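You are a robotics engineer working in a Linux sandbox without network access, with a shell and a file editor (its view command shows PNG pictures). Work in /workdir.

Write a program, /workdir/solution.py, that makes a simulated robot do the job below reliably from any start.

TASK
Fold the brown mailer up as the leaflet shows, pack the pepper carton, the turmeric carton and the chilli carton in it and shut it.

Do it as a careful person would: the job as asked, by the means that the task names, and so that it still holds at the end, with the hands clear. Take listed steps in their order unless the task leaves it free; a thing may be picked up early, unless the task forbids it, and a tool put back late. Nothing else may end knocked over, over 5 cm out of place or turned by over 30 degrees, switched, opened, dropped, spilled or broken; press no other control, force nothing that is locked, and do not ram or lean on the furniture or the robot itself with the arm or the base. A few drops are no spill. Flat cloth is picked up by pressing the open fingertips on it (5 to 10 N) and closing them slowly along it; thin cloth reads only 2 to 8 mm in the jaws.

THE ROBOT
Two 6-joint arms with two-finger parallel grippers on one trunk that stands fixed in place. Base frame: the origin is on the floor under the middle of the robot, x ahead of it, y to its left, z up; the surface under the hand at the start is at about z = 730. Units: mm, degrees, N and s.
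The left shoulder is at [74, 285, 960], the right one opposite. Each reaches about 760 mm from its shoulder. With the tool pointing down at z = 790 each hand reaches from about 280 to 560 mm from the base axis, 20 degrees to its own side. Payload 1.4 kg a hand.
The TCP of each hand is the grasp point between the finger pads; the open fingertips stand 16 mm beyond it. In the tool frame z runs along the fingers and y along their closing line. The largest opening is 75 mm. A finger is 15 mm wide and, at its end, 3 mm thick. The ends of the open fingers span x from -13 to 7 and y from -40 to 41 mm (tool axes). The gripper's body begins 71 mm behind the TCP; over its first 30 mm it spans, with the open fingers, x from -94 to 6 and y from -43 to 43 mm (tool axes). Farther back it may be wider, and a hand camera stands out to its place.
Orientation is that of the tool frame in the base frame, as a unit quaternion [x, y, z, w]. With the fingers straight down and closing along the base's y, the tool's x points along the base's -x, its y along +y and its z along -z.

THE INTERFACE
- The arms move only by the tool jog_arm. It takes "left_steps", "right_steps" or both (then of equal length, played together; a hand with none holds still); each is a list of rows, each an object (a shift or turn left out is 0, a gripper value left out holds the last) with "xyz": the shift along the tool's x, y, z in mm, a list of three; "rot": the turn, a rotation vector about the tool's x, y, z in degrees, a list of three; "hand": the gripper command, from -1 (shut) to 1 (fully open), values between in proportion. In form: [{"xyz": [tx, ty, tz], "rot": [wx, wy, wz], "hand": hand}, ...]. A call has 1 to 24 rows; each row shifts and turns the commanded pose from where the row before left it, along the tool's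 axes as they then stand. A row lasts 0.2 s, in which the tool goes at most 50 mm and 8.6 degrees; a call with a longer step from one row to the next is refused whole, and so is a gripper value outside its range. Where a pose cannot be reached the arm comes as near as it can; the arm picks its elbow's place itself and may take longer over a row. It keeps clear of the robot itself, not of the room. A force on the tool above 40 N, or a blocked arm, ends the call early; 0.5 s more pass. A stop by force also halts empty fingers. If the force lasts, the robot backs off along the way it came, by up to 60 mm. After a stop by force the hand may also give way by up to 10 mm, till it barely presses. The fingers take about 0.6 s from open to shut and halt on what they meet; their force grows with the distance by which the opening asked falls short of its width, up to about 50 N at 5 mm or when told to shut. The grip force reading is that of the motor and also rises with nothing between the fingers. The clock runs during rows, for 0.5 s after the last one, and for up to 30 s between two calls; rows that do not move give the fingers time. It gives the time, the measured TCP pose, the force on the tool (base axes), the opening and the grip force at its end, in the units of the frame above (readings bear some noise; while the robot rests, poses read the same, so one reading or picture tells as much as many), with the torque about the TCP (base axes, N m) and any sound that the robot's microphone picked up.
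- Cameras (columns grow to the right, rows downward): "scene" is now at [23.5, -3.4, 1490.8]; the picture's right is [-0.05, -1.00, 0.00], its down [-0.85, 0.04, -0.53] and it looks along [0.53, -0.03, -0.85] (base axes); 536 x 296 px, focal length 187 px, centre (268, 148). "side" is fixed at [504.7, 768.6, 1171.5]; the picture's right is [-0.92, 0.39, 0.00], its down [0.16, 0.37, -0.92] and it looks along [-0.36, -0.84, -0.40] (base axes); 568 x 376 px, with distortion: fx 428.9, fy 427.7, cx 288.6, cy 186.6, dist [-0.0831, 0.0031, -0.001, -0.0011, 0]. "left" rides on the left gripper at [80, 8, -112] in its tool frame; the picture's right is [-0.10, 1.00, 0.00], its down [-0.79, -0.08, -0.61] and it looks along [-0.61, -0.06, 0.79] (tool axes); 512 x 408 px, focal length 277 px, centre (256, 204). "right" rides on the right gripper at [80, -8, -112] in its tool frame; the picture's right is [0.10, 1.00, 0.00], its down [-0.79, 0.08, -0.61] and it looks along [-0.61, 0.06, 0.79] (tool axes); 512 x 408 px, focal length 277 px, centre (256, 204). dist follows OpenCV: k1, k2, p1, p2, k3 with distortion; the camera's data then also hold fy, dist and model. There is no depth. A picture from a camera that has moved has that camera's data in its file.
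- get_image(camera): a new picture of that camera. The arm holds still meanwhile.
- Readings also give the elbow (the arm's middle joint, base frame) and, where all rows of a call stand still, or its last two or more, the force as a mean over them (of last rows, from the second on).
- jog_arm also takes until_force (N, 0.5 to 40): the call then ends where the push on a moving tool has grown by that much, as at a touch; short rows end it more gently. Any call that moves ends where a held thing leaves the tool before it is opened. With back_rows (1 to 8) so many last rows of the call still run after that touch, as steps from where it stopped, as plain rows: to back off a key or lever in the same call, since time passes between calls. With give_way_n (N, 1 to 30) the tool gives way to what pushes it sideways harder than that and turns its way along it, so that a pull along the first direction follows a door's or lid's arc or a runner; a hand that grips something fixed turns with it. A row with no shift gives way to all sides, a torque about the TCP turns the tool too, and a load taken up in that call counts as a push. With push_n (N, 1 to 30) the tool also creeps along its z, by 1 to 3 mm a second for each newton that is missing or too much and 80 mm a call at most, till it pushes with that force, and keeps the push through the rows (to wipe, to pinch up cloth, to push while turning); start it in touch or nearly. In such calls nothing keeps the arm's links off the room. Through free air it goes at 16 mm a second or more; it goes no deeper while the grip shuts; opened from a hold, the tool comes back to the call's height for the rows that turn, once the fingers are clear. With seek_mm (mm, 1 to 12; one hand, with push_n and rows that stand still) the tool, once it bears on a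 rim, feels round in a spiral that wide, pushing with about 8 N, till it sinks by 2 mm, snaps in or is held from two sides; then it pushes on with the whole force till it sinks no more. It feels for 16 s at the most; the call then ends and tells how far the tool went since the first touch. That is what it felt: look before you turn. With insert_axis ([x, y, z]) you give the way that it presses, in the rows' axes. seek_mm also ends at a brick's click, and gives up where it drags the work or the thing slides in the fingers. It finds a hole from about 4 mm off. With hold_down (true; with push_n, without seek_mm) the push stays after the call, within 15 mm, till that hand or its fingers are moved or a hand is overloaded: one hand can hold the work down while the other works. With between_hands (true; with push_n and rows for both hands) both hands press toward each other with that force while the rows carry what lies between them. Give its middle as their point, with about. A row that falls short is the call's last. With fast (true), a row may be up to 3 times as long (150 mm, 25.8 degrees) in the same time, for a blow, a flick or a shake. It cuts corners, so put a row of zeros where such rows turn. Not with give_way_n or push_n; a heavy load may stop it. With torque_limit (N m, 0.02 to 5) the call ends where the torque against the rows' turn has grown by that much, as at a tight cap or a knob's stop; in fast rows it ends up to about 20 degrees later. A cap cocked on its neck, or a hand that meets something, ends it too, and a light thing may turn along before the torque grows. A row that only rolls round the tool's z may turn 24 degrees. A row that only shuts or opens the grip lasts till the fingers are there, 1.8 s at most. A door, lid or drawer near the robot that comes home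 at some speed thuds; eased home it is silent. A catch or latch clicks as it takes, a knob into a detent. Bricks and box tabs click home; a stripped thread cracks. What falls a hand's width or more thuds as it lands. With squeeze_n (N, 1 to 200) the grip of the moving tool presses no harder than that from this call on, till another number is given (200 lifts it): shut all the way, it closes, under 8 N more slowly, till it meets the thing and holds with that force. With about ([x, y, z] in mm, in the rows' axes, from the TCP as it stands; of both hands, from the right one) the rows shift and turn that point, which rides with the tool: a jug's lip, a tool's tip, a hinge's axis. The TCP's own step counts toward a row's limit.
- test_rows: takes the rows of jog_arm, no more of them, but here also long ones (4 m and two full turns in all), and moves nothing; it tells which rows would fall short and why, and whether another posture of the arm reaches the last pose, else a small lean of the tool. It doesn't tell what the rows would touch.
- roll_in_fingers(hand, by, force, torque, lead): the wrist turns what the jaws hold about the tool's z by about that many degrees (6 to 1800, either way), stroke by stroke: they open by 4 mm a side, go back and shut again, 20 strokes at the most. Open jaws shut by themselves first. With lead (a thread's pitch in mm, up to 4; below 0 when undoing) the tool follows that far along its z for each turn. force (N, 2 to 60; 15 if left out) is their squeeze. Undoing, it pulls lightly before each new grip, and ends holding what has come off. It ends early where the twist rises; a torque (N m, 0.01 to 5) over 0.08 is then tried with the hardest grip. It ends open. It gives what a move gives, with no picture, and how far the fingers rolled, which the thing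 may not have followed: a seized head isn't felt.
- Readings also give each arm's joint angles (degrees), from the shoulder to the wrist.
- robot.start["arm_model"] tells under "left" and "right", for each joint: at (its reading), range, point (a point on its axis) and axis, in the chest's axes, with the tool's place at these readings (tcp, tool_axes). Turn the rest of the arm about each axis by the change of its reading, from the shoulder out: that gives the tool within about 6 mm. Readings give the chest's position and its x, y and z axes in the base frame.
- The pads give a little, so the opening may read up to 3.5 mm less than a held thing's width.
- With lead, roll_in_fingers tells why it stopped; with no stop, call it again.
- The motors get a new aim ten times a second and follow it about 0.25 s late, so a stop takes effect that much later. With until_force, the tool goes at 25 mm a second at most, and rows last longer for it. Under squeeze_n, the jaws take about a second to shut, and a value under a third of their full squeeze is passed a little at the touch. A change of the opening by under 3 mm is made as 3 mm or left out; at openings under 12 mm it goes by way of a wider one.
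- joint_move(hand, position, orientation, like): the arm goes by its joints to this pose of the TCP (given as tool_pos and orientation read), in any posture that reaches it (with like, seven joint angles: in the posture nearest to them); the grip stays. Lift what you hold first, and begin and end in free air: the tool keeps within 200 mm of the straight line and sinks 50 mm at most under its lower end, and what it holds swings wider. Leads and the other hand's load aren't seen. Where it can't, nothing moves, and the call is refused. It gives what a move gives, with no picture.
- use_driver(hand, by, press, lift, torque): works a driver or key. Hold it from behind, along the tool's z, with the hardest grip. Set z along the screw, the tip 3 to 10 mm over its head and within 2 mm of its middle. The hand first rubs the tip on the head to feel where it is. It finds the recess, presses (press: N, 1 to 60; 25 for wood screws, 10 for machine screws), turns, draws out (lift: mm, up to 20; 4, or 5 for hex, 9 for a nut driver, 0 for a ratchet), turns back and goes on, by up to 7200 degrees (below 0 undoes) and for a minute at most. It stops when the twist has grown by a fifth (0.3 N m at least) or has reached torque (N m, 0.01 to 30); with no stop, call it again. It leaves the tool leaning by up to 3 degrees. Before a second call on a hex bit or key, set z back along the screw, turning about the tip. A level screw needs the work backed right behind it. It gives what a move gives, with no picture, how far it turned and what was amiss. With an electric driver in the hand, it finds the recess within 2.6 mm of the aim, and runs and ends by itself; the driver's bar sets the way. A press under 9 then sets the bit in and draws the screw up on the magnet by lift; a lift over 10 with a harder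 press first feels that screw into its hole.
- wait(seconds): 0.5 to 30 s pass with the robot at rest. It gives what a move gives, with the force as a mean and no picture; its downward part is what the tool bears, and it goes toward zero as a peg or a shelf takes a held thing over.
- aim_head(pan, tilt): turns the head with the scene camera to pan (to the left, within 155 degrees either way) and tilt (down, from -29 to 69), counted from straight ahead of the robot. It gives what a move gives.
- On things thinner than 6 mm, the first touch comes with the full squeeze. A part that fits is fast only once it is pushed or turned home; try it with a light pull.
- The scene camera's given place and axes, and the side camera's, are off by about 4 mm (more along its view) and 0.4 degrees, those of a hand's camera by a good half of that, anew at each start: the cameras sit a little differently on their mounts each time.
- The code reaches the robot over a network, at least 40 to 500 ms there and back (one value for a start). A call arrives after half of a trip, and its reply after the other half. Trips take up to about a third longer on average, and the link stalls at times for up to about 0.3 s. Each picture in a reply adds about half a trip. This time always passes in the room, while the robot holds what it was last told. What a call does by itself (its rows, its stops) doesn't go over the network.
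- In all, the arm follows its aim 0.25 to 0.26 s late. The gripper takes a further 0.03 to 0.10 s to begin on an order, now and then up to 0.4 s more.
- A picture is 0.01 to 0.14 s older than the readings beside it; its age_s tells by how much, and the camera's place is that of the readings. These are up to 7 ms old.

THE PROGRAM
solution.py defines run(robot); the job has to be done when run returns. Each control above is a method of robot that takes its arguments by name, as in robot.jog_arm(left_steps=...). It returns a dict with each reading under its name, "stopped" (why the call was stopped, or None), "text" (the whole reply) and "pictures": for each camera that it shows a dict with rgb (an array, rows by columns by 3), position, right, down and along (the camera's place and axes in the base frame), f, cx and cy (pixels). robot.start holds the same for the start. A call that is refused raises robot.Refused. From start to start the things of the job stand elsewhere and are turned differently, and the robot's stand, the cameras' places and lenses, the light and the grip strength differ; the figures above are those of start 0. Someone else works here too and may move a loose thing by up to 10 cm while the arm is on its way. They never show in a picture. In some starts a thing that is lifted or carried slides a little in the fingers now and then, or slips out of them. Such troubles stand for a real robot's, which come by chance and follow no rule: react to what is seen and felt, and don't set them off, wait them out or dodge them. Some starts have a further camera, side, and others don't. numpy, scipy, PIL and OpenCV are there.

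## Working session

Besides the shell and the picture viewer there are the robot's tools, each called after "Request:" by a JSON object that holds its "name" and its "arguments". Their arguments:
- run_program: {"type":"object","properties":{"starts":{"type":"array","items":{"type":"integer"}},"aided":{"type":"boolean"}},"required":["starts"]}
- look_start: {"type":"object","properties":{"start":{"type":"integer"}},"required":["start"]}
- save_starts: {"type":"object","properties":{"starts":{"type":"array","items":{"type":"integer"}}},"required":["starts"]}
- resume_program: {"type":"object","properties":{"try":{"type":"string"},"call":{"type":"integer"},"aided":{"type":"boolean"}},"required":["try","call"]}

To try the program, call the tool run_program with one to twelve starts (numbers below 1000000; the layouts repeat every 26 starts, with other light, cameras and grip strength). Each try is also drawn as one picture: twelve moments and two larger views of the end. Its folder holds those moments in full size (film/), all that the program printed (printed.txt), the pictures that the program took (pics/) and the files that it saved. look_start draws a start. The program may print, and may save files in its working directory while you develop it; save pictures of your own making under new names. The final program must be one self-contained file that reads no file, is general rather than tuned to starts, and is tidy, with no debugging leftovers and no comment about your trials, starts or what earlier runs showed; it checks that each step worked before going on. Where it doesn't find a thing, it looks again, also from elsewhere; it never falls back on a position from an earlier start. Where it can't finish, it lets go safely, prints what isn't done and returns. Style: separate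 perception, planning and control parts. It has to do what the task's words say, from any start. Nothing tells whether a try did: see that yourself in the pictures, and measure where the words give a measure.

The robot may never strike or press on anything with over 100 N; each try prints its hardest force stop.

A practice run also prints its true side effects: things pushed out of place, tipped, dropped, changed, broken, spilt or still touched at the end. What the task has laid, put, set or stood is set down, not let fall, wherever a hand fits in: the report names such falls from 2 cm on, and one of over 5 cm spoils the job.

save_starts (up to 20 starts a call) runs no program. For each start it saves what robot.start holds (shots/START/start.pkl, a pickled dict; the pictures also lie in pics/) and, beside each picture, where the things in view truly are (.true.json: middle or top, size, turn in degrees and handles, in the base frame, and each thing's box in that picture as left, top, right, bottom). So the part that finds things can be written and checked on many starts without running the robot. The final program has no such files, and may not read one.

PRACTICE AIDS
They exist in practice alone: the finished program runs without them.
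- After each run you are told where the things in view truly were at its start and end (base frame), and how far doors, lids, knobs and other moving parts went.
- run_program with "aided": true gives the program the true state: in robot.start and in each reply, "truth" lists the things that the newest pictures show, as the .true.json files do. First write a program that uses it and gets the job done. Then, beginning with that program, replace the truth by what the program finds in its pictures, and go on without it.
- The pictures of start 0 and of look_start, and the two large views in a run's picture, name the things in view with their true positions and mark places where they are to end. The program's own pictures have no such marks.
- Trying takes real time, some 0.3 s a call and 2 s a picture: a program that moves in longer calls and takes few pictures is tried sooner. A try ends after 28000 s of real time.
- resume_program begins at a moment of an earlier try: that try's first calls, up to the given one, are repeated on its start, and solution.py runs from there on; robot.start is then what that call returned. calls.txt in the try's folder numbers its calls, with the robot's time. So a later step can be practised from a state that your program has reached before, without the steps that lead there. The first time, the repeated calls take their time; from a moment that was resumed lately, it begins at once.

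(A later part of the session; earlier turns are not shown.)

```bash
cd /workdir; cat src/job.py
```

```text
class Worker:
    """The moves and looks that all steps are made of."""
    FLAT_VIEWS = [((62, 40, 0), (8, -12), -60, 310), ((95, 40, 0), (5, -14), 0, 270), ((62, 40, 0), (20, 10), -90, 240),
                  ((62, 40, 0), (45, -5), -90, 260), ((62, 40, 0), (12, -33), -96, 250), ((62, 40, 0), (35, 0), -140, 260),
                  ((62, 40, 0), (32, 0), 0, 250)]
    BOX_VIEWS = [((40, 15, 45), (14, -20), -55, 300), ((30, 15, 45), (42, -8), -20, 290), ((35, 15, 45), (16, -36), -96, 290),
                 ((45, 15, 45), (45, -8), -90, 290)]
    HIGH_VIEW = ((60, 10, 0), (10, -14), -55, 420)

    def __init__(self, robot):
        self.robot, self.world, self.driver = robot, World(), Driver(robot)
        self.arms, self.move = self.driver.arms, self.driver.move
        self.eyes, self.strokes = Eyes(robot, self.arms, self.world), Strokes(self.world)
        self.router, self.stager = Router(self.arms, self.world), Stager(self.arms, self.world)
        self.holder = self.carried = None

    def reach(self, goals):
        goals = {side: self.arms[side].nearest(goal) for side, goal in goals.items()}
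        try:
            moves = self.router.plan(goals)
        except NoWay:
            if len(goals) < 2:
                raise
            self.reach({RIGHT: self.stager.at_rest(RIGHT)})
            moves = self.router.plan(goals)
        for paths in moves:
            self.driver.play(paths)
            for side in paths:
                self.arms[side].aim = goals[side]

    def stroke(self, side, keys, speed=60.0, rest=0):
        if min(self.stager.gap({side: key.aim, -side: self.arms[-side].aim}) for key in keys) < 3:
            raise NoWay('the other hand is in the way')
        self.eyes.tracker.loosen(**{crease: 9.0 for key in keys for crease in key.angles})
        self.move({side: [key.aim for key in keys]}, speed, rest)
        for key in keys:
            self.world.angles.update(key.angles)

    def press(self, side, aim, others=None):
        """One hand presses the card down, while the other may go to its place."""
        self.reach({side: aim.backed(20), **(others or {})})
        self.move({side: [aim.backed(3), aim]}, 45)

    def shift(self, side, shifts, through=()):
        """Moves a hand by the first of these shifts that it has room for."""
        aims = [(through[-1] if through else self.arms[side].aim).moved(shift) for shift in shifts]
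        self.move({side: [*through, next((aim for aim in aims if self.stager.room(side, aim) > 1.5), aims[-1])]}, 110)

    def withdraw(self, side, way, through=()):
        """Draws a hand back along its fingers, or more upwards where it has to."""
        along = (through[-1] if through else self.arms[side].aim).R[:, 2]
        self.shift(side, [part * way * unit(lift * Z - along) for part in (1, 0.6, 0.3) for lift in (0, 1, 9)], through)

    def let_go(self, side, opening=30.0):
        arm = self.arms[side]
        if self.holder == side:
            self.holder = None
            self.eyes.tracker.loosen(front=6)
        self.withdraw(side, 50, [arm.aim.backed(0), arm.aim.backed(0).opened(max(opening, arm.aim.opening))])

    def go_to_view(self, view, sides, frame=None):
        """Brings these hands to a viewpoint, and tells which of them got there."""
        frame = level(*self.world.mailer[:2, 3], -90, BOARD_Z) if frame is None else frame
        frame[0, 3] = max(frame[0, 3], 300)
        goals = {side: self.stager.viewpoint(side, frame, *view) for side in sides}
        for some in [sides] + [[side] for side in sides if len(sides) > 1]:
            if self.stager.gap({side: goals[side] if side in some else arm.aim for side, arm in self.arms.items()}) > 20:
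                with suppress(NoWay):
                    self.reach({side: goals[side] for side in some})
                    return some
        return []

    def free_hands(self):
        return [side for side in self.arms if side != self.holder]

    def views(self):
        return self.BOX_VIEWS if self.world.angles['back'] > 30 else self.FLAT_VIEWS[:4]

    def look(self, shift=6.0, turn=3.0, views=None, or_else=None):
        """Looks at the mailer with the free hands, from more viewpoints where the first ones do not bear the model out."""
        tracker, pictures = self.eyes.tracker, []
        tracker.loosen(shift, turn, **dict.fromkeys(CREASES, 1.5))
        for view in views or self.views():
            pictures = (pictures + [self.eyes.picture(side) for side in self.go_to_view(view, self.free_hands())])[-2:]
            if len(pictures) > 1:
                if tracker.update(pictures, False, or_else):
                    return pictures
                tracker.loosen(6, 3)
                if tracker.update(pictures, True, or_else):
                    return pictures
        raise Trouble('the mailer is not where it was')

    def calibrate(self, views):
        """Looks at the resting mailer from several postures, to learn where the hands truly are."""
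        pictures = []
        for view in views:
            taken = [self.eyes.picture(side) for side in self.go_to_view(view, self.free_hands())]
            pictures += [picture for picture in taken if self.eyes.tracker.update([picture])]
        if len({picture.arm.side for picture in pictures}) < 2:
            raise Trouble('the hands do not see the mailer')
        return pictures

    def survey(self):
        """Finds the mailer from the head, with the hands out of the way."""
        self.reach({side: self.stager.aside(side) for side in self.arms})
        for pan, tilt in ((0, 58), (-20, 50), (20, 66)):
            self.robot.aim_head(pan=pan, tilt=tilt)
            scene = self.eyes.picture()
            if (self.eyes.find_blank if self.world.angles['back'] < 30 else self.eyes.find_mailer)(scene):
                return scene
        raise Trouble('the mailer is not found')

    def recover(self):
        """Frees the hands and finds the mailer again, from high above it or from the head."""
        for ask_head in (False, True, True):
            try:
                self.clear_hands()
                if ask_head:
                    self.survey()
                self.look(12, 6, [self.HIGH_VIEW])
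                return self.look(3, 2)
            except Trouble as trouble:
                print(f'While looking again: {trouble}.')
        raise Failure('finding the mailer again')

    def clear_hands(self):
        """Sets down what is carried, lets go and lifts both hands over all that may stand on the board."""
        if self.carried:
            (side, aim), self.carried = self.carried, None
            if self.arms[side].width > 34:
                self.reach({side: aim.moved(72 * Z)})
                self.move({side: aim.backed(0)}, 60)
        for side in sorted(self.arms, key=lambda side: side == self.holder):
            arm = self.arms[side]
            arm.carry()
            if self.stager.room(side, arm.aim, self.world.obstacles()) < 25 or arm.where(TIP)[2] < BOARD_Z + 70:
                with suppress(Trouble):
                    self.let_go(side, 45 if side == self.holder or arm.width > 0.6 else 0)
        self.holder = None
        for side, arm in self.arms.items():
            if (rise := BOARD_Z + 200 - arm.where(TIP)[2]) > 10:
                with suppress(Trouble):
                    self.shift(side, [part * rise * (Z - side * out * Y) for part in (1, 0.7, 0.4) for out in (0.3, 0)])

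    def give_up(self):
        try:
            self.clear_hands()
        except (Trouble, self.robot.Refused) as trouble:
            print(f'The hands are not clear: {trouble}.')

    def ensure(self, what, done, action, tries=3):
        """Acts until the pictures show that a step is done."""
        for _ in range(tries):
            if done():
                return
            try:
                action()
            except Trouble as trouble:
                print(f'While {what}: {trouble}.')
                self.recover()
        if not done():
            raise Failure(what)


class Job(Worker):
    """The steps of the leaflet, in their order."""
    LEANING_SLOPE, LID_SLOPE, TUCK_SLOPE = 73.0, 94.0, 118.0
    SPRUNG_LID = dict(lid=46.0, tuck=58.0)
    row_closed = False

    def work(self):
        angles = self.world.angles
        self.get_ready()
        self.ensure('folding the front wall up', lambda: angles['front'] > 55, self.fold_front)
        self.ensure('lifting the lid', lambda: angles['back'] > 35, self.lift_lid)
        self.ensure('folding the back wall up', lambda: angles['back'] > 78, self.fold_back)
        for side in (LEFT, RIGHT):
            self.fold_ears(side)
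        for side in (RIGHT, LEFT):
            self.ensure('rolling the side walls in', lambda: self.world.locked(side), lambda: self.roll_side(side), 4)
        for name in CartonFinder.COLOURS:
            self.ensure(f'packing the {name} carton', lambda: name in self.world.packed, lambda: self.pack(name), 5)
        self.ensure('pushing the cartons together', lambda: self.row_closed, self.close_row, 4)
        self.ensure('shutting the lid', self.is_shut, self.shut_lid)

    def get_ready(self):
        self.ensure('looking for the blank', lambda: self.eyes.tracker.knows_arms(), self.first_look)

    def first_look(self):
        pictures = [self.survey()]
        pictures += [picture for side in self.arms if self.eyes.tracker.update([picture := self.eyes.picture(side)])]
        self.eyes.find_cartons(pictures + self.calibrate(self.FLAT_VIEWS[:2]))

    def lay_blank(self, goal):
        def placed():
            off = apply(self.world.mailer, self.stager.CORNER) - apply(goal, self.stager.CORNER)
            return abs(off @ self.world.board[:3, 1]) < 5 and np.linalg.norm(off) < 18 and abs(heading(inv(goal) @ self.world.mailer)) < 5

        self.ensure('clearing the board', lambda: not self.stager.in_the_way(goal), lambda: self.clear_way(goal), 8)
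        self.ensure('laying the blank straight', placed, lambda: self.drag(goal), 8)

    def clear_way(self, goal):
        name = self.stager.in_the_way(goal)[0]
        side = self.stager.nearer_hand(name)
        self.pull_carton(side, name, self.stager.free_spot(side, name, self.stager.taken_ground(goal)))

    def drag(self, goal):
        end, ways = self.stager.drag(goal)
        self.reach({side: way[0].moved(21 * Z) for side, way in ways.items()})
        pressing = {side: [replace(aim, force=-11 * Z) for aim in way] for side, way in ways.items()}
        self.move({side: [way[0].moved(2 * Z)] + pressing[side] for side, way in ways.items()}, 45, rest=1)
        for _ in range(4):
            lags = {side: (way[-1].point - self.arms[side].where()) * [1, 1, 0] for side, way in ways.items()}
            if max(map(np.linalg.norm, lags.values())) < 3:
                break
            self.move({side: replace(arm.aim, point=arm.aim.point + 0.9 * lags[side]) for side, arm in self.arms.items()}, 45, rest=1)
        self.move({side: [pressing[side][-1], way[-1].moved(25 * Z)] for side, way in ways.items()}, 100)
        self.world.mailer = end
        self.look(8, 4)

    def fold_front(self):
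        self.lay_blank(self.stager.edge_place())
        if not self.eyes.tracker.knows_arms(closely=True):
            self.calibrate(self.FLAT_VIEWS[1:])
        under, over, away = self.strokes.front_wall()
        self.press(LEFT, self.strokes.press(LEFT, -10, 24, (30, 15), -44), {RIGHT: under[0].aim})
        self.stroke(RIGHT, under[1:], 40)
        self.stroke(RIGHT, over, rest=1)
        self.stroke(RIGHT, away, 100)
        self.withdraw(LEFT, 40)
        self.look()

    def pinch_wall(self, side, u, lean):
        """Takes the front wall between the fingers, follows its edge up and draws the mailer to its work place."""
        grip, front = self.strokes.wall_grip(side, u, lean), np.radians(self.world.angles['front'])
        slack, drop = 52 * np.cos(front), 52 * (1 - np.sin(front))
        around = grip.moved(-slack / 2 * self.world.mailer[:3, 1] - drop * Z).opened(34 + abs(slack))
        self.reach({side: around.backed(48 + drop), -side: self.stager.at_rest(-side)})
        self.holder = side
        self.move({side: [around, grip]}, rest=2)
        if self.arms[side].width < 0.6:
            raise Trouble('the front wall is not between the fingers')
        place = self.stager.work_place()
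        self.move({side: self.strokes.wall_grip(side, u, lean, place)}, 40)
        self.world.mailer = place
        self.eyes.tracker.settle(front=90.0)

    def release_wall(self):
        """Lets the front wall go; it leans out until a side wall holds its ear."""
        if self.holder:
            self.let_go(self.holder, 40)
            self.world.angles['front'] = 86.0 if any(map(self.world.locked, self.arms)) else 68.0

    def hold_wall(self, side):
        """Pinches the front wall, sets the mailer on its work place and holds it down there."""
        if self.holds_wall(side):
            return
        self.release_wall()
        if self.world.mailer[0, 3] < self.stager.NEAREST:
            self.pinch_wall(side, 40, 15)
            self.release_wall()
            self.look(8, 4)
        self.pinch_wall(side, 49 if self.world.locked(side) else 56, 36)
        self.move({side: replace(self.arms[side].aim, force=-8 * Z)}, 40)
        if self.world.angles['outer' + SUFFIX[-side]] < 25:
            self.eyes.tracker.loosen(**{ear + SUFFIX[-side]: 7 for ear in ('fear', 'bear') if self.world.angles[ear + SUFFIX[-side]] > 30})
        self.look(8, 4)
        if not self.holds_wall(side):
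            raise Trouble('the front wall has slid in the fingers')

    def holds_wall(self, side):
        u, v, _ = apply(inv(self.world.mailer), self.arms[side].where())
        return self.holder == side and self.arms[side].width > 0.6 and abs(v + 46) < 9 and 30 < side * u < 78

    def square_up(self):
        """Brings the mailer back to its work place if it has strayed."""
        off = inv(self.stager.work_place()) @ self.world.mailer
        if np.hypot(*off[:2, 3]) > 55 or abs(heading(off)) > 6 or self.world.mailer[0, 3] < self.stager.NEAREST:
            self.hold_wall(LEFT)
            self.release_wall()
            self.look()

    def lift_lid(self):
        """Tips the blank to get a finger under the lid, and gives the back wall its first fold."""
        if self.stager.cramped():
            self.lay_blank(self.stager.work_place())
        self.pinch_wall(LEFT, 40, 15)
        self.look(8, 4)
        strokes, grip, wing = self.strokes, self.arms[LEFT].aim, max(self.world.angles['wingR'], 10)
        beside = [strokes.under_lid(*point).aim for point in ((142, 150, 22), (138, 150, 7), (100 if wing < 20 else 68, 150, 6))]
        self.reach({RIGHT: beside[0]})
        self.move({LEFT: [strokes.tipped(grip, LEFT, 10)] * 2, RIGHT: beside[1:]})
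        self.move({LEFT: [grip, grip.opened(30), grip.opened(30).moved(44 * Z)]})
        self.holder = None
        self.press(LEFT, strokes.press(LEFT, 66, -8, (40, -6), -140))
< truncated lines 298-299 >
...    self.eyes.tracker.loosen(5, 2, back=2, lid=2, wingR=2.9)
        self.eyes.tracker.update([self.eyes.picture(RIGHT)])
        self.stroke(RIGHT, strokes.lid_lift(), 80)
        self.withdraw(LEFT, 50)
        self.look(8, 4)

    def fold_back(self):
        self.square_up()
        rise, over, away = self.strokes.back_wall()
        self.press(LEFT, self.strokes.flap_press(LEFT), {RIGHT: rise[0].aim})
        self.stroke(RIGHT, rise[1:], 80)
        self.stroke(RIGHT, over, 40)
        self.driver.wait(5)
        self.stroke(RIGHT, away, 100)
        self.withdraw(LEFT, 50)
        self.world.angles.update(front=64, bearL=-15, bearR=-15)
        self.eyes.tracker.loosen(front=9, bearL=9, bearR=9)
        self.look(10, 5)

    def open_ears(self, side):
        return [wall for wall in ('back', 'front') if self.world.angles[wall[0] + 'ear' + SUFFIX[side]] < 72]

    def fold_ears(self, side):
        self.ensure('folding the ears in', lambda: not self.open_ears(side), lambda: self.fold_ear(side), 6)

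    def fold_ear(self, side):
        self.hold_wall(-side)
        for wall in self.open_ears(side)[:1]:
            keys, away = self.strokes.ear(side, wall)
            self.reach({side: keys[0].aim.backed(35)})
            self.stroke(side, keys, 70, rest=2)
            self.stroke(side, away, 100)
            self.eyes.tracker.loosen(**{'wing' + SUFFIX[side]: 6})
            self.look(4, 2.5)
            if wall in self.open_ears(side):
                self.release_wall()

    def stand_back(self, side):
        """Takes the lid, pushes the back wall upright with it and leans it back out of the way."""
        self.hold_wall(-side)
        self.take_lid(side)
        self.world.angles.update(back=90, lid=-5)
        upright, push = self.strokes.lid_grip(side, self.LEANING_SLOPE), 0 if self.world.locked(-side) else 6
        self.move({side: [upright, replace(upright, force=self.world.mailer[:3, :3] @ [0, -push, -3])]}, 40)
        self.driver.wait(3)
        self.move({side: [upright, upright.opened(40), upright.opened(40).backed(90)]}, 70)
        self.world.angles['wing' + SUFFIX[side]] = 6
        self.eyes.tracker.loosen(back=6 * bool(push), lid=9, wingR=6, wingL=6)
        self.look(3, 2)

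    def roll_side(self, side):
        strokes, angles = self.strokes, self.world.angles
        self.hold_wall(-side)
        if angles['outer' + SUFFIX[side]] < 25:
            self.fold_ears(side)
        self.ensure('standing the back wall up', lambda: self.world.free_to_roll(side), lambda: self.stand_back(side))
        self.hold_wall(-side)
        held, (under, roll, shut) = self.arms[-side].aim, strokes.side_wall(side)
        if angles['outer' + SUFFIX[side]] > 25:
            over = strokes.over_wall(side)
            self.reach({side: over[0].aim})
            self.stroke(side, over[1:] + roll[-1:])
        else:
            self.reach({side: under[0]})
            tipping = [strokes.tipped(held, -side, 8)] * 2 + [held.backed(0), held]
            self.move({side: under[1:] + [roll[0].aim, roll[1].aim], -side: tipping}, 50)
            self.stroke(side, roll[2:], 70)
        self.stroke(side, shut, 40, rest=1)
        self.release_wall()
        self.shift(-side, [side * way * Y + 10 * Z for way in (110, 80, 55)])
        clicked = self.latch_wall(side)
        self.eyes.tracker.loosen(wingR=9, wingL=9, back=9)
        self.look(10, 5)
        if clicked and self.world.locked(side):
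            folds = dict(outer=89.5, top=87, inner=93, fear=89.5, bear=89.5)
            self.eyes.tracker.settle(**{name + SUFFIX[side]: angle for name, angle in folds.items()})
            self.eyes.tracker.settle(**{wall: 89.5 for wall in ('front', 'back') if angles[wall] > 78})

    def latch_wall(self, side):
        """Shutting the tilted fingers lifts a side wall's tab over the base; tilting them on pushes it into its slot, with a click."""
        clamp, self.holder = self.strokes.wall_clamp, side
        self.driver.sounds()
        for first in (10, 14, 8, 18):
            self.move({side: [clamp(side, first, 30), clamp(side, first)]}, rest=2)
            for tilt in range(first + 8, 27, 4) if self.arms[side].width < 6 + 0.65 * first else ():
                if 'click' not in self.driver.heard:
                    self.move({side: clamp(side, tilt, force=(2, 0, -8))}, rest=1)
            self.move({side: self.arms[side].aim.backed(0).opened(30)}, 80)
            if clicked := 'click' in self.driver.sounds():
                break
        self.move({side: clamp(side, 0, 27).moved(side * 8 * self.world.mailer[:3, 0])}, 80)
        self.let_go(side)
        return clicked

    def see_carton(self, side, name):
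        """Looks for a carton with one hand from where it is, then from above its last place, then from the head."""
        if self.eyes.find_cartons([self.eyes.picture(side)], [name]).get(name, 99) < 3:
            return
        if name in self.world.cartons:
            place = self.world.cartons[name][:2, 3]
            for lean in (-15, -40, 15):
                if self.go_to_view(((0, 0, 10), (0, lean), -90, 290), [side], self.stager.facing(side, place)):
                    if self.eyes.find_cartons([self.eyes.picture(side)], [name]).get(name, 99) < 6:
                        return
        self.world.note_carton(name)
        self.eyes.find_cartons([self.survey()] + [self.eyes.picture(side) for side in self.arms], [name])
        if name not in self.world.cartons:
            raise Trouble(f'the {name} carton is not found')

    def still_there(self, side, name):
        expected = self.world.cartons[name][:3, 3].copy()
        self.see_carton(side, name)
        return np.linalg.norm(self.world.cartons[name][:3, 3] - expected) < 25

    def pull_carton(self, side, name, goal):
        """Draws a carton over the board towards a goal."""
        first, *_ = self.stager.carton_pull(side, name, goal)
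        self.reach({side: self.stager.hovering(first), -side: self.stager.at_rest(-side)})
        if not self.still_there(side, name):
            return
        first, last, end = self.stager.carton_pull(side, name, goal)
        self.reach({side: first.moved(25 * Z)})
        self.move({side: first}, 50, rest=1)
        self.move({side: [first.towards(last, 0.2)]}, 40)
        self.move({side: last}, 70, rest=1)
        off = last.moved(6 * unit(first.point - last.point))
        self.move({side: [off.moved(8 * Z), off.moved(25 * Z), self.stager.hovering(off)]}, 100)
        self.world.cartons[name][:2, 3] = end
        self.see_carton(side, name)

    def take_carton(self, name):
        """Grips a carton across its width, after drawing it to where that can be done. Gives the hand and its lean."""
        if name not in self.world.cartons:
            self.see_carton(RIGHT, name)
        for _ in range(9):
            side = self.stager.nearer_hand(name)
            self.reach({-side: self.stager.at_rest(-side)})
            if not (grip := self.stager.carton_grip(side, name)):
                self.pull_carton(side, name, self.stager.free_spot(side, name))
                continue
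            self.reach({side: grip[1].moved(45 * Z)})
            if self.still_there(side, name) and (grip := self.stager.carton_grip(side, name)):
                lean, aim = grip
                self.reach({side: aim.moved(25 * Z)})
                touching = replace(aim, force=-2.5 * Z)
                self.move({side: [aim.moved(9 * Z), aim.moved(4.5 * Z), aim, touching, touching.opened(30)]}, rest=2)
                if abs(self.arms[side].width - 38.5) > 3:
                    raise Trouble(f'the {name} carton is not between the fingers')
                return side, lean
        raise Trouble(f'the {name} carton cannot be taken')

    def pack(self, name):
        self.square_up()
        side, lean = self.take_carton(name)
        arm, tracker = self.arms[side], self.eyes.tracker
        self.world.note_carton(name)
        self.holder, self.carried = side, (side, arm.aim)
        self.move({side: arm.aim.moved(72 * Z)}, 100)
        arm.carry(self.stager.held_carton(lean))
        self.reach({side: self.stager.carton_place(side, lean)[0].moved(-35 * self.world.mailer[:3, 1])})
        tracker.loosen(3, 1.5)
        if not tracker.update([self.eyes.picture(side)]):
            self.look()
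        home = self.lower_carton(side, lean)
        self.move({side: home}, 40, rest=1)
        self.holder = self.carried = None
        arm.carry()
        aside = self.world.mailer[:3, 0] / 3
        self.move({side: [home.moved(max(width - 40, 0) * aside).opened(width) for width in (34, 34, 37, 37, 41, 41, 45)]}, rest=2)
        if len(self.world.packed) == 1:
            self.move({side: [arm.aim.backed(26), *self.stager.carton_shove(side)]}, 50)
        self.withdraw(side, 70)
        self.see_packed(name)

    def lower_carton(self, side, lean):
        """Lowers the carried carton to the mailer's floor, a little to one side if it lands on something."""
        for nudge in (0, 3.5, -3.5):
            over, down, home = self.stager.carton_place(side, lean, nudge)
            self.reach({side: over})
            self.move({side: [down.towards(over, 0.25), down]}, 50, rest=1)
            if self.arms[side].where()[2] < down.point[2] + 4.5:
                return home
            self.move({side: over}, 80)
        raise Trouble('the carton does not go down')

    def see_packed(self, name):
        """Looks into the mailer, from more viewpoints if the first do not show a carton."""
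        for first in range(len(self.BOX_VIEWS)):
            pictures = self.look(4, 2, self.BOX_VIEWS[first:] + self.BOX_VIEWS[:first])
            if name in self.eyes.find_cartons(pictures, [name], 14):
                return

    def close_row(self):
        """Pushes the cartons together from both side walls, to make room for the lid's wings.

        A finger that lands on a carton drags it off the wall instead, and has to come again."""
        finger, heights = self.strokes.row_finger, dict.fromkeys(self.arms, 23)
        self.reach({side: finger(side, 68, 32).backed(55) for side in self.arms})
        self.move({side: [finger(side, 68, 32), finger(side, 80, 28)] for side in self.arms})
        for _ in range(3):
            heights = {side: z if self.arms[side].bears_down() else z - 4 for side, z in heights.items()}
            self.move({side: finger(side, 80, z, push=3) for side, z in heights.items()}, 40, rest=1)
        landed = any(arm.bears_down() for arm in self.arms.values())
        ways = {side: self.strokes.row_squeeze(side, z) for side, z in heights.items()}
        self.move({side: squeeze for side, (squeeze, _) in ways.items()}, 30, rest=2)
        span = np.linalg.norm(self.arms[LEFT].where() - self.arms[RIGHT].where())
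        self.move({side: away for side, (_, away) in ways.items()}, 80)
        self.eyes.find_cartons(self.look(4, 2), doubt=5)
        self.row_closed = not landed and span < 3 * CARTON[0] + 24 and len(self.world.packed) == len(CartonFinder.COLOURS)

    def is_shut(self):
        return self.world.lid_slope() > 172

    def take_lid(self, side, others=None):
        strokes, slope = self.strokes, self.world.lid_slope()
        grip = replace(strokes.lid_grip(side, slope, 60), R=strokes.lid_grip(side, max(slope, 72)).R)
        self.reach({side: grip.backed(90), **(others or {})})
        self.move({side: [grip, strokes.lid_grip(side, max(slope, 76), 12), strokes.lid_grip(side, max(slope, 78))]}, 70, rest=2)
        if self.arms[side].width < 0.6:
            raise Trouble('the lid is not between the fingers')

    def tilt_lid(self, slope):
        self.world.mailer = self.stager.work_place()
        self.stroke(self.holder, [Key(self.strokes.lid_grip(self.holder, slope), {'lid': slope - self.world.angles['back']})], 50)

    def release_lid(self, side, slope):
        self.move({side: self.strokes.lid_release(side, slope)}, 70)
        wing = 'wing' + SUFFIX[side]
        self.world.angles[wing] = min(self.world.angles[wing], 98)

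    def fold_wing(self, side):
        self.look()
        slope = self.world.lid_slope()
        keys = self.strokes.wing(side, slope)
        self.reach({side: keys[0].aim.backed(30)})
        self.stroke(side, keys[:4], 70)
        self.stroke(side, keys[4:], 50, rest=2)
        if self.arms[side].width > 9:
            raise Trouble('the wing does not fold flat')
        return slope

    def shut_lid(self):
        self.fold_wings()
        opening = self.fold_tuck()
        strokes = self.strokes
        self.stroke(LEFT, [strokes.tuck(LEFT, slope, 118, opening, lean) for slope, lean in ((132, 12), (144, 22), (157, 30))], 40)
        self.stroke(LEFT, [strokes.lid_top(LEFT, *key) for key in ((159, 36, 10, 2), (165, 50, 0, 2), (180, 50, -5, 6))], 40, rest=2)
        self.withdraw(LEFT, 115)
        self.world.angles['lid'] = 90
        self.eyes.tracker.loosen(lid=9, tuck=9)
        self.look(8, 4, or_else=self.SPRUNG_LID)

    def fold_wings(self):
        """The left hand steadies the lid while the right one folds its wing; that one then holds the lid by it."""
        if self.world.lid_slope() > 112 or self.world.angles['wingL'] > 45:
            keys = self.strokes.lid_prop(LEFT, self.TUCK_SLOPE + 2)
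            self.reach({LEFT: keys[0].aim.backed(60), RIGHT: self.stager.at_rest(RIGHT)})
            self.holder = LEFT
            self.stroke(LEFT, keys)
            self.fold_wing(RIGHT)
            self.withdraw(LEFT, 80)
        else:
            self.square_up()
            self.take_lid(LEFT, {RIGHT: self.stager.at_rest(RIGHT)})
            self.holder = LEFT
            self.tilt_lid(self.LID_SLOPE)
            self.release_lid(LEFT, self.fold_wing(RIGHT))
        self.holder = RIGHT
        for _ in range(3):
            if self.world.angles['wingL'] < 84:
                self.tilt_lid(self.LID_SLOPE)
                self.release_lid(LEFT, self.fold_wing(LEFT))
            self.tilt_lid(self.TUCK_SLOPE)
            self.look(8, 4)
            if self.world.angles['wingL'] >= 84:
                return
        raise Trouble('the left wing does not stay in')

    def fold_tuck(self):
        """Folds the tuck over and pinches it against the lid till the wings stop it. Gives the fingers' opening."""
        tuck, slope = partial(self.strokes.tuck, LEFT, self.world.lid_slope()), self.world.lid_slope()
        self.reach({LEFT: tuck(-35, 44).aim})
        self.stroke(LEFT, [tuck(angle, 44, push=push) for angle, push in ((0, 0), (35, 2), (65, 3), (95, 4.5), (118, 5))])
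        for opening in (34, 30, 26, 22, 18):
            self.stroke(LEFT, [tuck(118, opening, push=4)], rest=2)
            if self.arms[LEFT].squeeze > 1.8:
                break
        self.stroke(LEFT, [tuck(118, opening)])
        self.release_lid(RIGHT, slope)
        self.holder = None
        self.reach({RIGHT: self.stager.at_rest(RIGHT)})
        return opening
```

```bash
cd /workdir; sed -n 295,301p src/job.py; cat src/arms.py src/world.py
```

```text
        self.move({LEFT: [grip, grip.opened(30), grip.opened(30).moved(44 * Z)]})
        self.holder = None
        self.press(LEFT, strokes.press(LEFT, 66, -8, (40, -6), -140))
        self.world.angles.update(front=74, back=5, lid=1, wingR=wing)
        self.eyes.tracker.loosen(5, 2, back=2, lid=2, wingR=2.9)
        self.eyes.tracker.update([self.eyes.picture(RIGHT)])
        self.stroke(RIGHT, strokes.lid_lift(), 80)


RIGHT, LEFT = 1, -1
TIP = np.array([0.0, 0.0, 16.0])


class Trouble(Exception):
    """A step that cannot be carried on as planned."""


class NoWay(Trouble):
    """A place to which a hand finds no way."""


class Failure(Exception):
    """A step that did not work for all its tries."""


@dataclass
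class Aim:
    """Where a point of the hand shall be, how the hand is turned and opened, and how hard it pushes there."""
    point: np.ndarray
    R: np.ndarray
    tip: np.ndarray = field(default_factory=TIP.copy)
    force: np.ndarray = field(default_factory=lambda: np.zeros(3))
    opening: float = 0.0

    def pose(self):
        return pose(self.R, self.point - self.R @ self.tip)

    def moved(self, shift):
        return replace(self, point=self.point + shift, force=np.zeros(3))

    def backed(self, way):
        return self.moved(-way * self.R[:, 2])

    def opened(self, opening):
        return replace(self, opening=float(opening))

    def towards(self, goal, t):
        mix = lambda a, b: a + (b - a) * t
        return Aim(mix(self.point, goal.point), self.R @ from_rotvec(t * rotvec(self.R.T @ goal.R)),
                   mix(self.tip, goal.tip), mix(self.force, goal.force), mix(self.opening, goal.opening))


class Arm:
    """One arm: its geometry as calibrated, and what it was last told."""
    STIFFNESS = np.array([280.0, 280.0, 280.0, 22.0, 20.0, 15.0])
    USUAL = np.array([10.0, 40.0, 95.0, 35.0, 75.0, 0.0])

    def __init__(self, side, start):
        self.side = side
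        self.name = 'right' if side == RIGHT else 'left'
        self.kin = Kinematics(start['arm_model'][self.name], np.array(start['chest position']))
        self.carry()
        along, right = unit([-0.61, 0.061 * side, 0.792]), unit([0.1 * side, 1, 0])
        self.eye_design = pose(np.column_stack([right, np.cross(along, right), along]), [80, -8 * side, -111.5])
        self.set_errors(np.zeros(24))
        self.read(start)
        self.sent_opening = self.width
        self.forget()

    def carry(self, *load):
        """From now on these solids, given in the tool's frame, ride with the hand."""
        self.shape, self.loaded = ArmShape(self.kin, self.side, load), bool(load)

    def set_errors(self, errors):
        """Six numbers each: the foot's pose, the joints' offsets, how these change with the angle, and the camera's seat."""
        self.errors = errors
        foot, self.zeros, self.slopes, seat = errors.reshape(4, 6)
        self.mount = nudge(self.kin.base, foot)
        self.eye = self.eye_design @ nudge(np.zeros(3), seat)

    def recalibrate(self, errors):
        """Takes a new calibration; the hand stays where it is, so its aim changes."""
        q = self.solve(replace(self.aim, force=np.zeros(3)))
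        self.set_errors(errors)
        T = self.pose_at(q)
        self.aim = replace(self.aim, point=apply(T, self.aim.tip), R=T[:3, :3])

    def swing(self, q):
        return np.sin(np.radians(q - self.USUAL))

    def offsets(self, q):
        return self.zeros + self.slopes * self.swing(q)

    def read(self, reply):
        n = self.name
        self.reading = pose(Rot.from_quat(reply[n + '_orientation']).as_matrix(), reply[n + '_tool_pos'])
        self.width, self.squeeze = reply[n + '_gripper_width'], reply[n + '_grasp_force']
        self.force = np.array(reply.get(n + '_mean force', reply[n + '_contact_force']))

    def forget(self):
        """Take the measured pose for the commanded one."""
        self.command = self.reading.copy()
        self.rest_at(self.joints(), self.sent_opening)

    def rest_at(self, q, opening):
        T = self.pose_at(q)
        self.aim = Aim(apply(T, TIP), T[:3, :3], opening=opening)

    def joints(self):
        return self.kin.ik(self.reading)

    def pose_at(self, q):
        return self.mount @ self.kin.fk(q + self.offsets(q))

    def where(self, tip=None):
        """Where a point of the hand is by the readings."""
        return apply(self.pose_at(self.joints()), self.aim.tip if tip is None else tip)

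    def bears_down(self):
        return self.force[2] > 8

    def solve(self, aim):
        """The joint command for an aim, its push included."""
        q = self.kin.ik(inv(self.mount) @ aim.pose())
        if aim.force.any():
            q = q + np.degrees(self.kin.torques(q, apply(inv(self.mount), aim.point), aim.force) / self.STIFFNESS)
        return q - self.offsets(q - self.offsets(q))

    def margin(self, aim):
        return self.kin.margin(self.solve(aim))

    def nearest(self, aim):
        """The aim, with the hand leaned about its point as little as the joints need."""
        if self.margin(aim) > 1.5:
            return aim
        leaned = lambda turn: replace(aim, R=from_rotvec(turn) @ aim.R)
        turn, _ = climb(lambda turn: min(self.margin(leaned(turn)), 2) - 0.2 * np.linalg.norm(turn), np.zeros(3), [4, 4, 4])
        return leaned(turn) if np.linalg.norm(turn) < 11 else aim

    def solids(self, q, opening):
        return self.shape.solids(q + self.offsets(q), opening, self.mount)


class Driver:
    """Turns aims and joint paths into the robot's rows."""
    ROWS, ROW_MM, ROW_DEG = 24, 48.0, 8.3

    def __init__(self, robot):
        self.robot = robot
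        self.arms = {side: Arm(side, robot.start) for side in (RIGHT, LEFT)}
        self.heard = ''

    def note(self, reply):
        for arm in self.arms.values():
            arm.read(reply)
        self.reply = reply
        self.heard += str(reply.get('heard') or '')

    def sounds(self):
        """What was heard since this was last asked."""
        heard, self.heard = self.heard, ''
        return heard

    def move(self, ways, speed=60.0, rest=0):
        """Each hand goes through its aims on straight lines; the hands pass aims of the same number together."""
        ways = {s: [self.arms[s].nearest(aim) for aim in (w if isinstance(w, list) else [w])] for s, w in ways.items()}
        count = max(map(len, ways.values()))
        ways = {s: [self.arms[s].aim] + w + w[-1:] * (count - len(w)) for s, w in ways.items()}
        paths = {s: [] for s in ways}
        for k in range(count):
            rows = max(self.rows_between(w[k], w[k + 1], speed) for w in ways.values())
            for s, w in ways.items():
                for t in np.arange(1, rows + 1) / rows:
                    aim = w[k].towards(w[k + 1], t)
                    q = self.arms[s].solve(aim)
                    if self.arms[s].kin.margin(q) < 0:
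                        raise NoWay(f'the {self.arms[s].name} hand does not reach {aim.point.round()}')
                    paths[s].append((q, aim.opening))
        self.play(paths, rest)
        for s, w in ways.items():
            self.arms[s].aim = w[-1]

    @staticmethod
    def rows_between(a, b, speed):
        way = np.linalg.norm(b.point - a.point) + np.linalg.norm(b.force - a.force) + abs(b.opening - a.opening) / 3
        return max(1, int(np.ceil(max(way / (0.2 * speed), np.linalg.norm(rotvec(a.R.T @ b.R)) / 6.0) - 1e-6)))

    def play(self, paths, rest=0):
        """Runs lists of (joint angles, opening), one entry a row or more where the step is too long."""
        count = max(map(len, paths.values())) + rest
        paths = {s: p + p[-1:] * (count - len(p)) for s, p in paths.items()}
        rows = {s: [] for s in paths}
        for k in range(count):
            poses = {s: self.arms[s].kin.fk(p[k][0]) for s, p in paths.items()}
            steps = {s: inv(self.arms[s].command) @ T for s, T in poses.items()}
            parts = 1 + int(max(self.haste(D, paths[s][max(k - 1, 0)][0], paths[s][k][0]) for s, D in steps.items()))
            for s, D in steps.items():
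                rows[s] += self.split(self.arms[s], D, parts, paths[s][k][1], paths[s][-1][1])
                self.arms[s].command = poses[s]
        total = len(next(iter(rows.values())))
        size = int(np.ceil(total / np.ceil(total / self.ROWS)))
        for k in range(0, total, size):
            self.note(self.robot.jog_arm(**{self.arms[s].name + '_steps': r[k:k + size] for s, r in rows.items()}))
            hitch = self.reply['stopped'] or next((key for key in self.reply if 'out of reach' in key), None)
            if hitch:
                for s in rows:
                    self.arms[s].sent_opening = self.arms[s].width
                    self.arms[s].forget()
                raise (Trouble if self.reply['stopped'] else NoWay)(hitch)

    def haste(self, step, before, after):
        """How many rows a step is worth; an elbow that is almost straight has to go slowly."""
        elbow = max(min(before[2], after[2]), 20)
        shift, turn = np.linalg.norm(step[:3, 3]) / self.ROW_MM, np.linalg.norm(rotvec(step[:3, :3])) / self.ROW_DEG
        return max(shift * max(50 / elbow, 1) ** 2, turn, 5 * abs(after[2] - before[2]) / elbow)

    @staticmethod
    def split(arm, D, parts, opening, last_opening):
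        turn = rotvec(D[:3, :3]) / parts
        rows = [{'xyz': (from_rotvec(turn * k).T @ D[:3, 3] / parts).round(4).tolist(), 'rot': turn.round(5).tolist()}
                for k in range(parts)]
        change = abs(opening - arm.sent_opening)
        if change >= 3 or (change > 0.5 and opening == last_opening):
            rows[0]['hand'] = float(np.clip(opening / 37.5 - 1, -1, 1))
            arm.sent_opening = opening
        return rows

    def wait(self, seconds):
        self.note(self.robot.wait(seconds=seconds))


def panel_points(step=9.0):
    """Points spread over each panel and along its rim."""
    out = {}
    for name, (_, _, _, outline) in PANELS.items():
        rim = [a + (b - a) * t for a, b in zip(outline, np.roll(outline, -1, 0))
               for t in np.arange(0, 1, step / max(step, np.linalg.norm(b - a)))]
        lo, hi = outline.min(0), outline.max(0)
        contour = outline[:, :2].astype(np.float32)
        grid = [(u, v, 0.0) for u in np.arange(lo[0], hi[0], 1.6 * step) for v in np.arange(lo[1], hi[1], 1.6 * step)
                if cv2.pointPolygonTest(contour, (float(u), float(v)), True) > 4]
        out[name] = np.array(rim + grid)
    return out


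PANEL_POINTS = panel_points()
SUFFIX = {RIGHT: 'R', LEFT: 'L'}
LOWEST = 'the lowest corner of the fingertips'
BOARD, BOARD_Z, BOARD_THICKNESS = np.array([900.0, 360.0]), 740.0, 10.0
CARTON = np.array([40.0, 62.0, 17.0])
CARTON_TOP = np.array([(u, v, 0.5) for u in (-0.5, 0, 0.5) for v in (-0.5, -0.17, 0.17, 0.5)]) * CARTON
CARTON_RIM = np.array([(u, v, 0) for u, v in product(np.linspace(-0.5, 0.5, 21), repeat=2) if max(abs(u), abs(v)) == 0.5]) * CARTON
CARTON_CORNERS = np.array([(u, v, z) for u in (-0.5, 0.5) for v in (-0.5, 0.5) for z in (-0.5, 0.5)]) * CARTON


class World:
    """What is known of the things on the board. The board's y points away from the robot."""
    LEAFLET_GAP, LEAFLET_LEAN = 28.0, np.radians(30)

    def __init__(self):
        self.board = self.mailer = None
        self.angles = {name: 0.0 for name in PANELS if name != 'base'}
        self.cartons, self.packed = {}, {}

    def note_carton(self, name, place=None):
        """A carton lies on the board, or in the mailer, with which it then rides; without a place it is lost from sight."""
        self.cartons.pop(name, None)
        self.packed.pop(name, None)
        if place is not None:
            local = inv(self.mailer) @ place
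            if (np.abs(local[:2, 3]) < [72, 36]).all():
                self.packed[name] = local
            else:
                self.cartons[name] = place

    def board_margin(self, points):
        """How far inside the board's edge these points are."""
        return (BOARD / 2 - np.abs((points[..., :2] - self.board[:2, 3]) @ self.board[:2, :2])).min(-1)

    def headroom(self, points):
        """How far points are above the board and in front of the leaflet."""
        height = points[:, 2] - BOARD_Z
        return height if self.board is None else np.minimum(height, self.before_leaflet(points) * np.cos(self.LEAFLET_LEAN))

    def before_leaflet(self, points):
        """How far points could go before they meet the leaflet, which leans back behind the board's far edge."""
        _, y, z = apply(inv(self.board), points).T
        return BOARD[1] / 2 + self.LEAFLET_GAP - y + z * np.tan(self.LEAFLET_LEAN)

    def card(self, frame=None):
        """Points all over the mailer, where it is or at another pose."""
        frame, folds = self.mailer if frame is None else frame, panel_frames(self.angles)
        return np.concatenate([apply(frame @ folds[name], points) for name, points in PANEL_POINTS.items()])

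    def obstacles(self, but=None, frame=None):
        """Points on all that stands above the board; one carton may be left out, and the mailer put elsewhere."""
        points = [np.zeros((0, 3)) if self.mailer is None else self.card(frame)]
        points = np.concatenate(points + [apply(T, CARTON_TOP) for name, T in self.cartons.items() if name != but])
        return points[points[:, 2] > BOARD_Z + 4]

    def lid_slope(self):
        return self.angles['back'] + self.angles['lid']

    def locked(self, side):
        """Whether a side wall stands by itself: one that is not latched springs half open."""
        return self.angles['outer' + SUFFIX[side]] > 80

    def free_to_roll(self, side):
        """Whether a side wall would pass the lid's wing, and its top come down on the back ear and not shut it out."""
        wing = 'wing' + SUFFIX[side]
        return self.angles['back'] > 79 and apply(panel_frames(self.angles)[wing], PANEL_POINTS[wing])[:, 1].min() > 41

    def loose_flaps(self):
        """The creases that a passing hand can turn."""
        ears = [ear + S for side, S in SUFFIX.items() for ear in ('fear', 'bear') if not self.locked(side)]
        return ['lid', 'tuck', 'wingR', 'wingL'] + ears + ['front', 'back'] * (len(ears) == 4)


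class Hand:
    """Aims of one hand, written for the right one: the left one's are mirrored in u. The frame may be a mirror image too."""

    def __init__(self, frame, side, lean=(0, 0), camera=-45.0, tip=TIP, opening=0.0):
        self.frame, self.side = frame, side
        self.usual = dict(lean=lean, camera=camera, tip=tip, opening=opening)

    def __call__(self, u, v, z, force=(0, 0, 0), **changes):
        style = {**self.usual, **changes}
        (lean_u, lean_v), s = style['lean'], self.side
        camera = style['camera'] if s == RIGHT else 180 - style['camera']
        R = from_rotvec([-lean_v, s * lean_u, 0]) @ rot(Z, camera) @ np.diag([1.0, -1.0, -1.0])
        if style['tip'] is LOWEST:
            tip = TIP + np.clip(-8 * R[2], -1, 1) * [7, 3 + style['opening'] / 2, 0]
        else:
            tip = np.array(style['tip'], float) * [1, s, 1]
        F = self.frame[:3, :3]
        flip = [1, np.sign(np.linalg.det(F)), 1]
        return Aim(apply(self.frame, [s * u, v, z]), F @ R * flip, tip * flip, F @ (np.array(force, float) * [s, 1, 1]), float(style['opening']))
```

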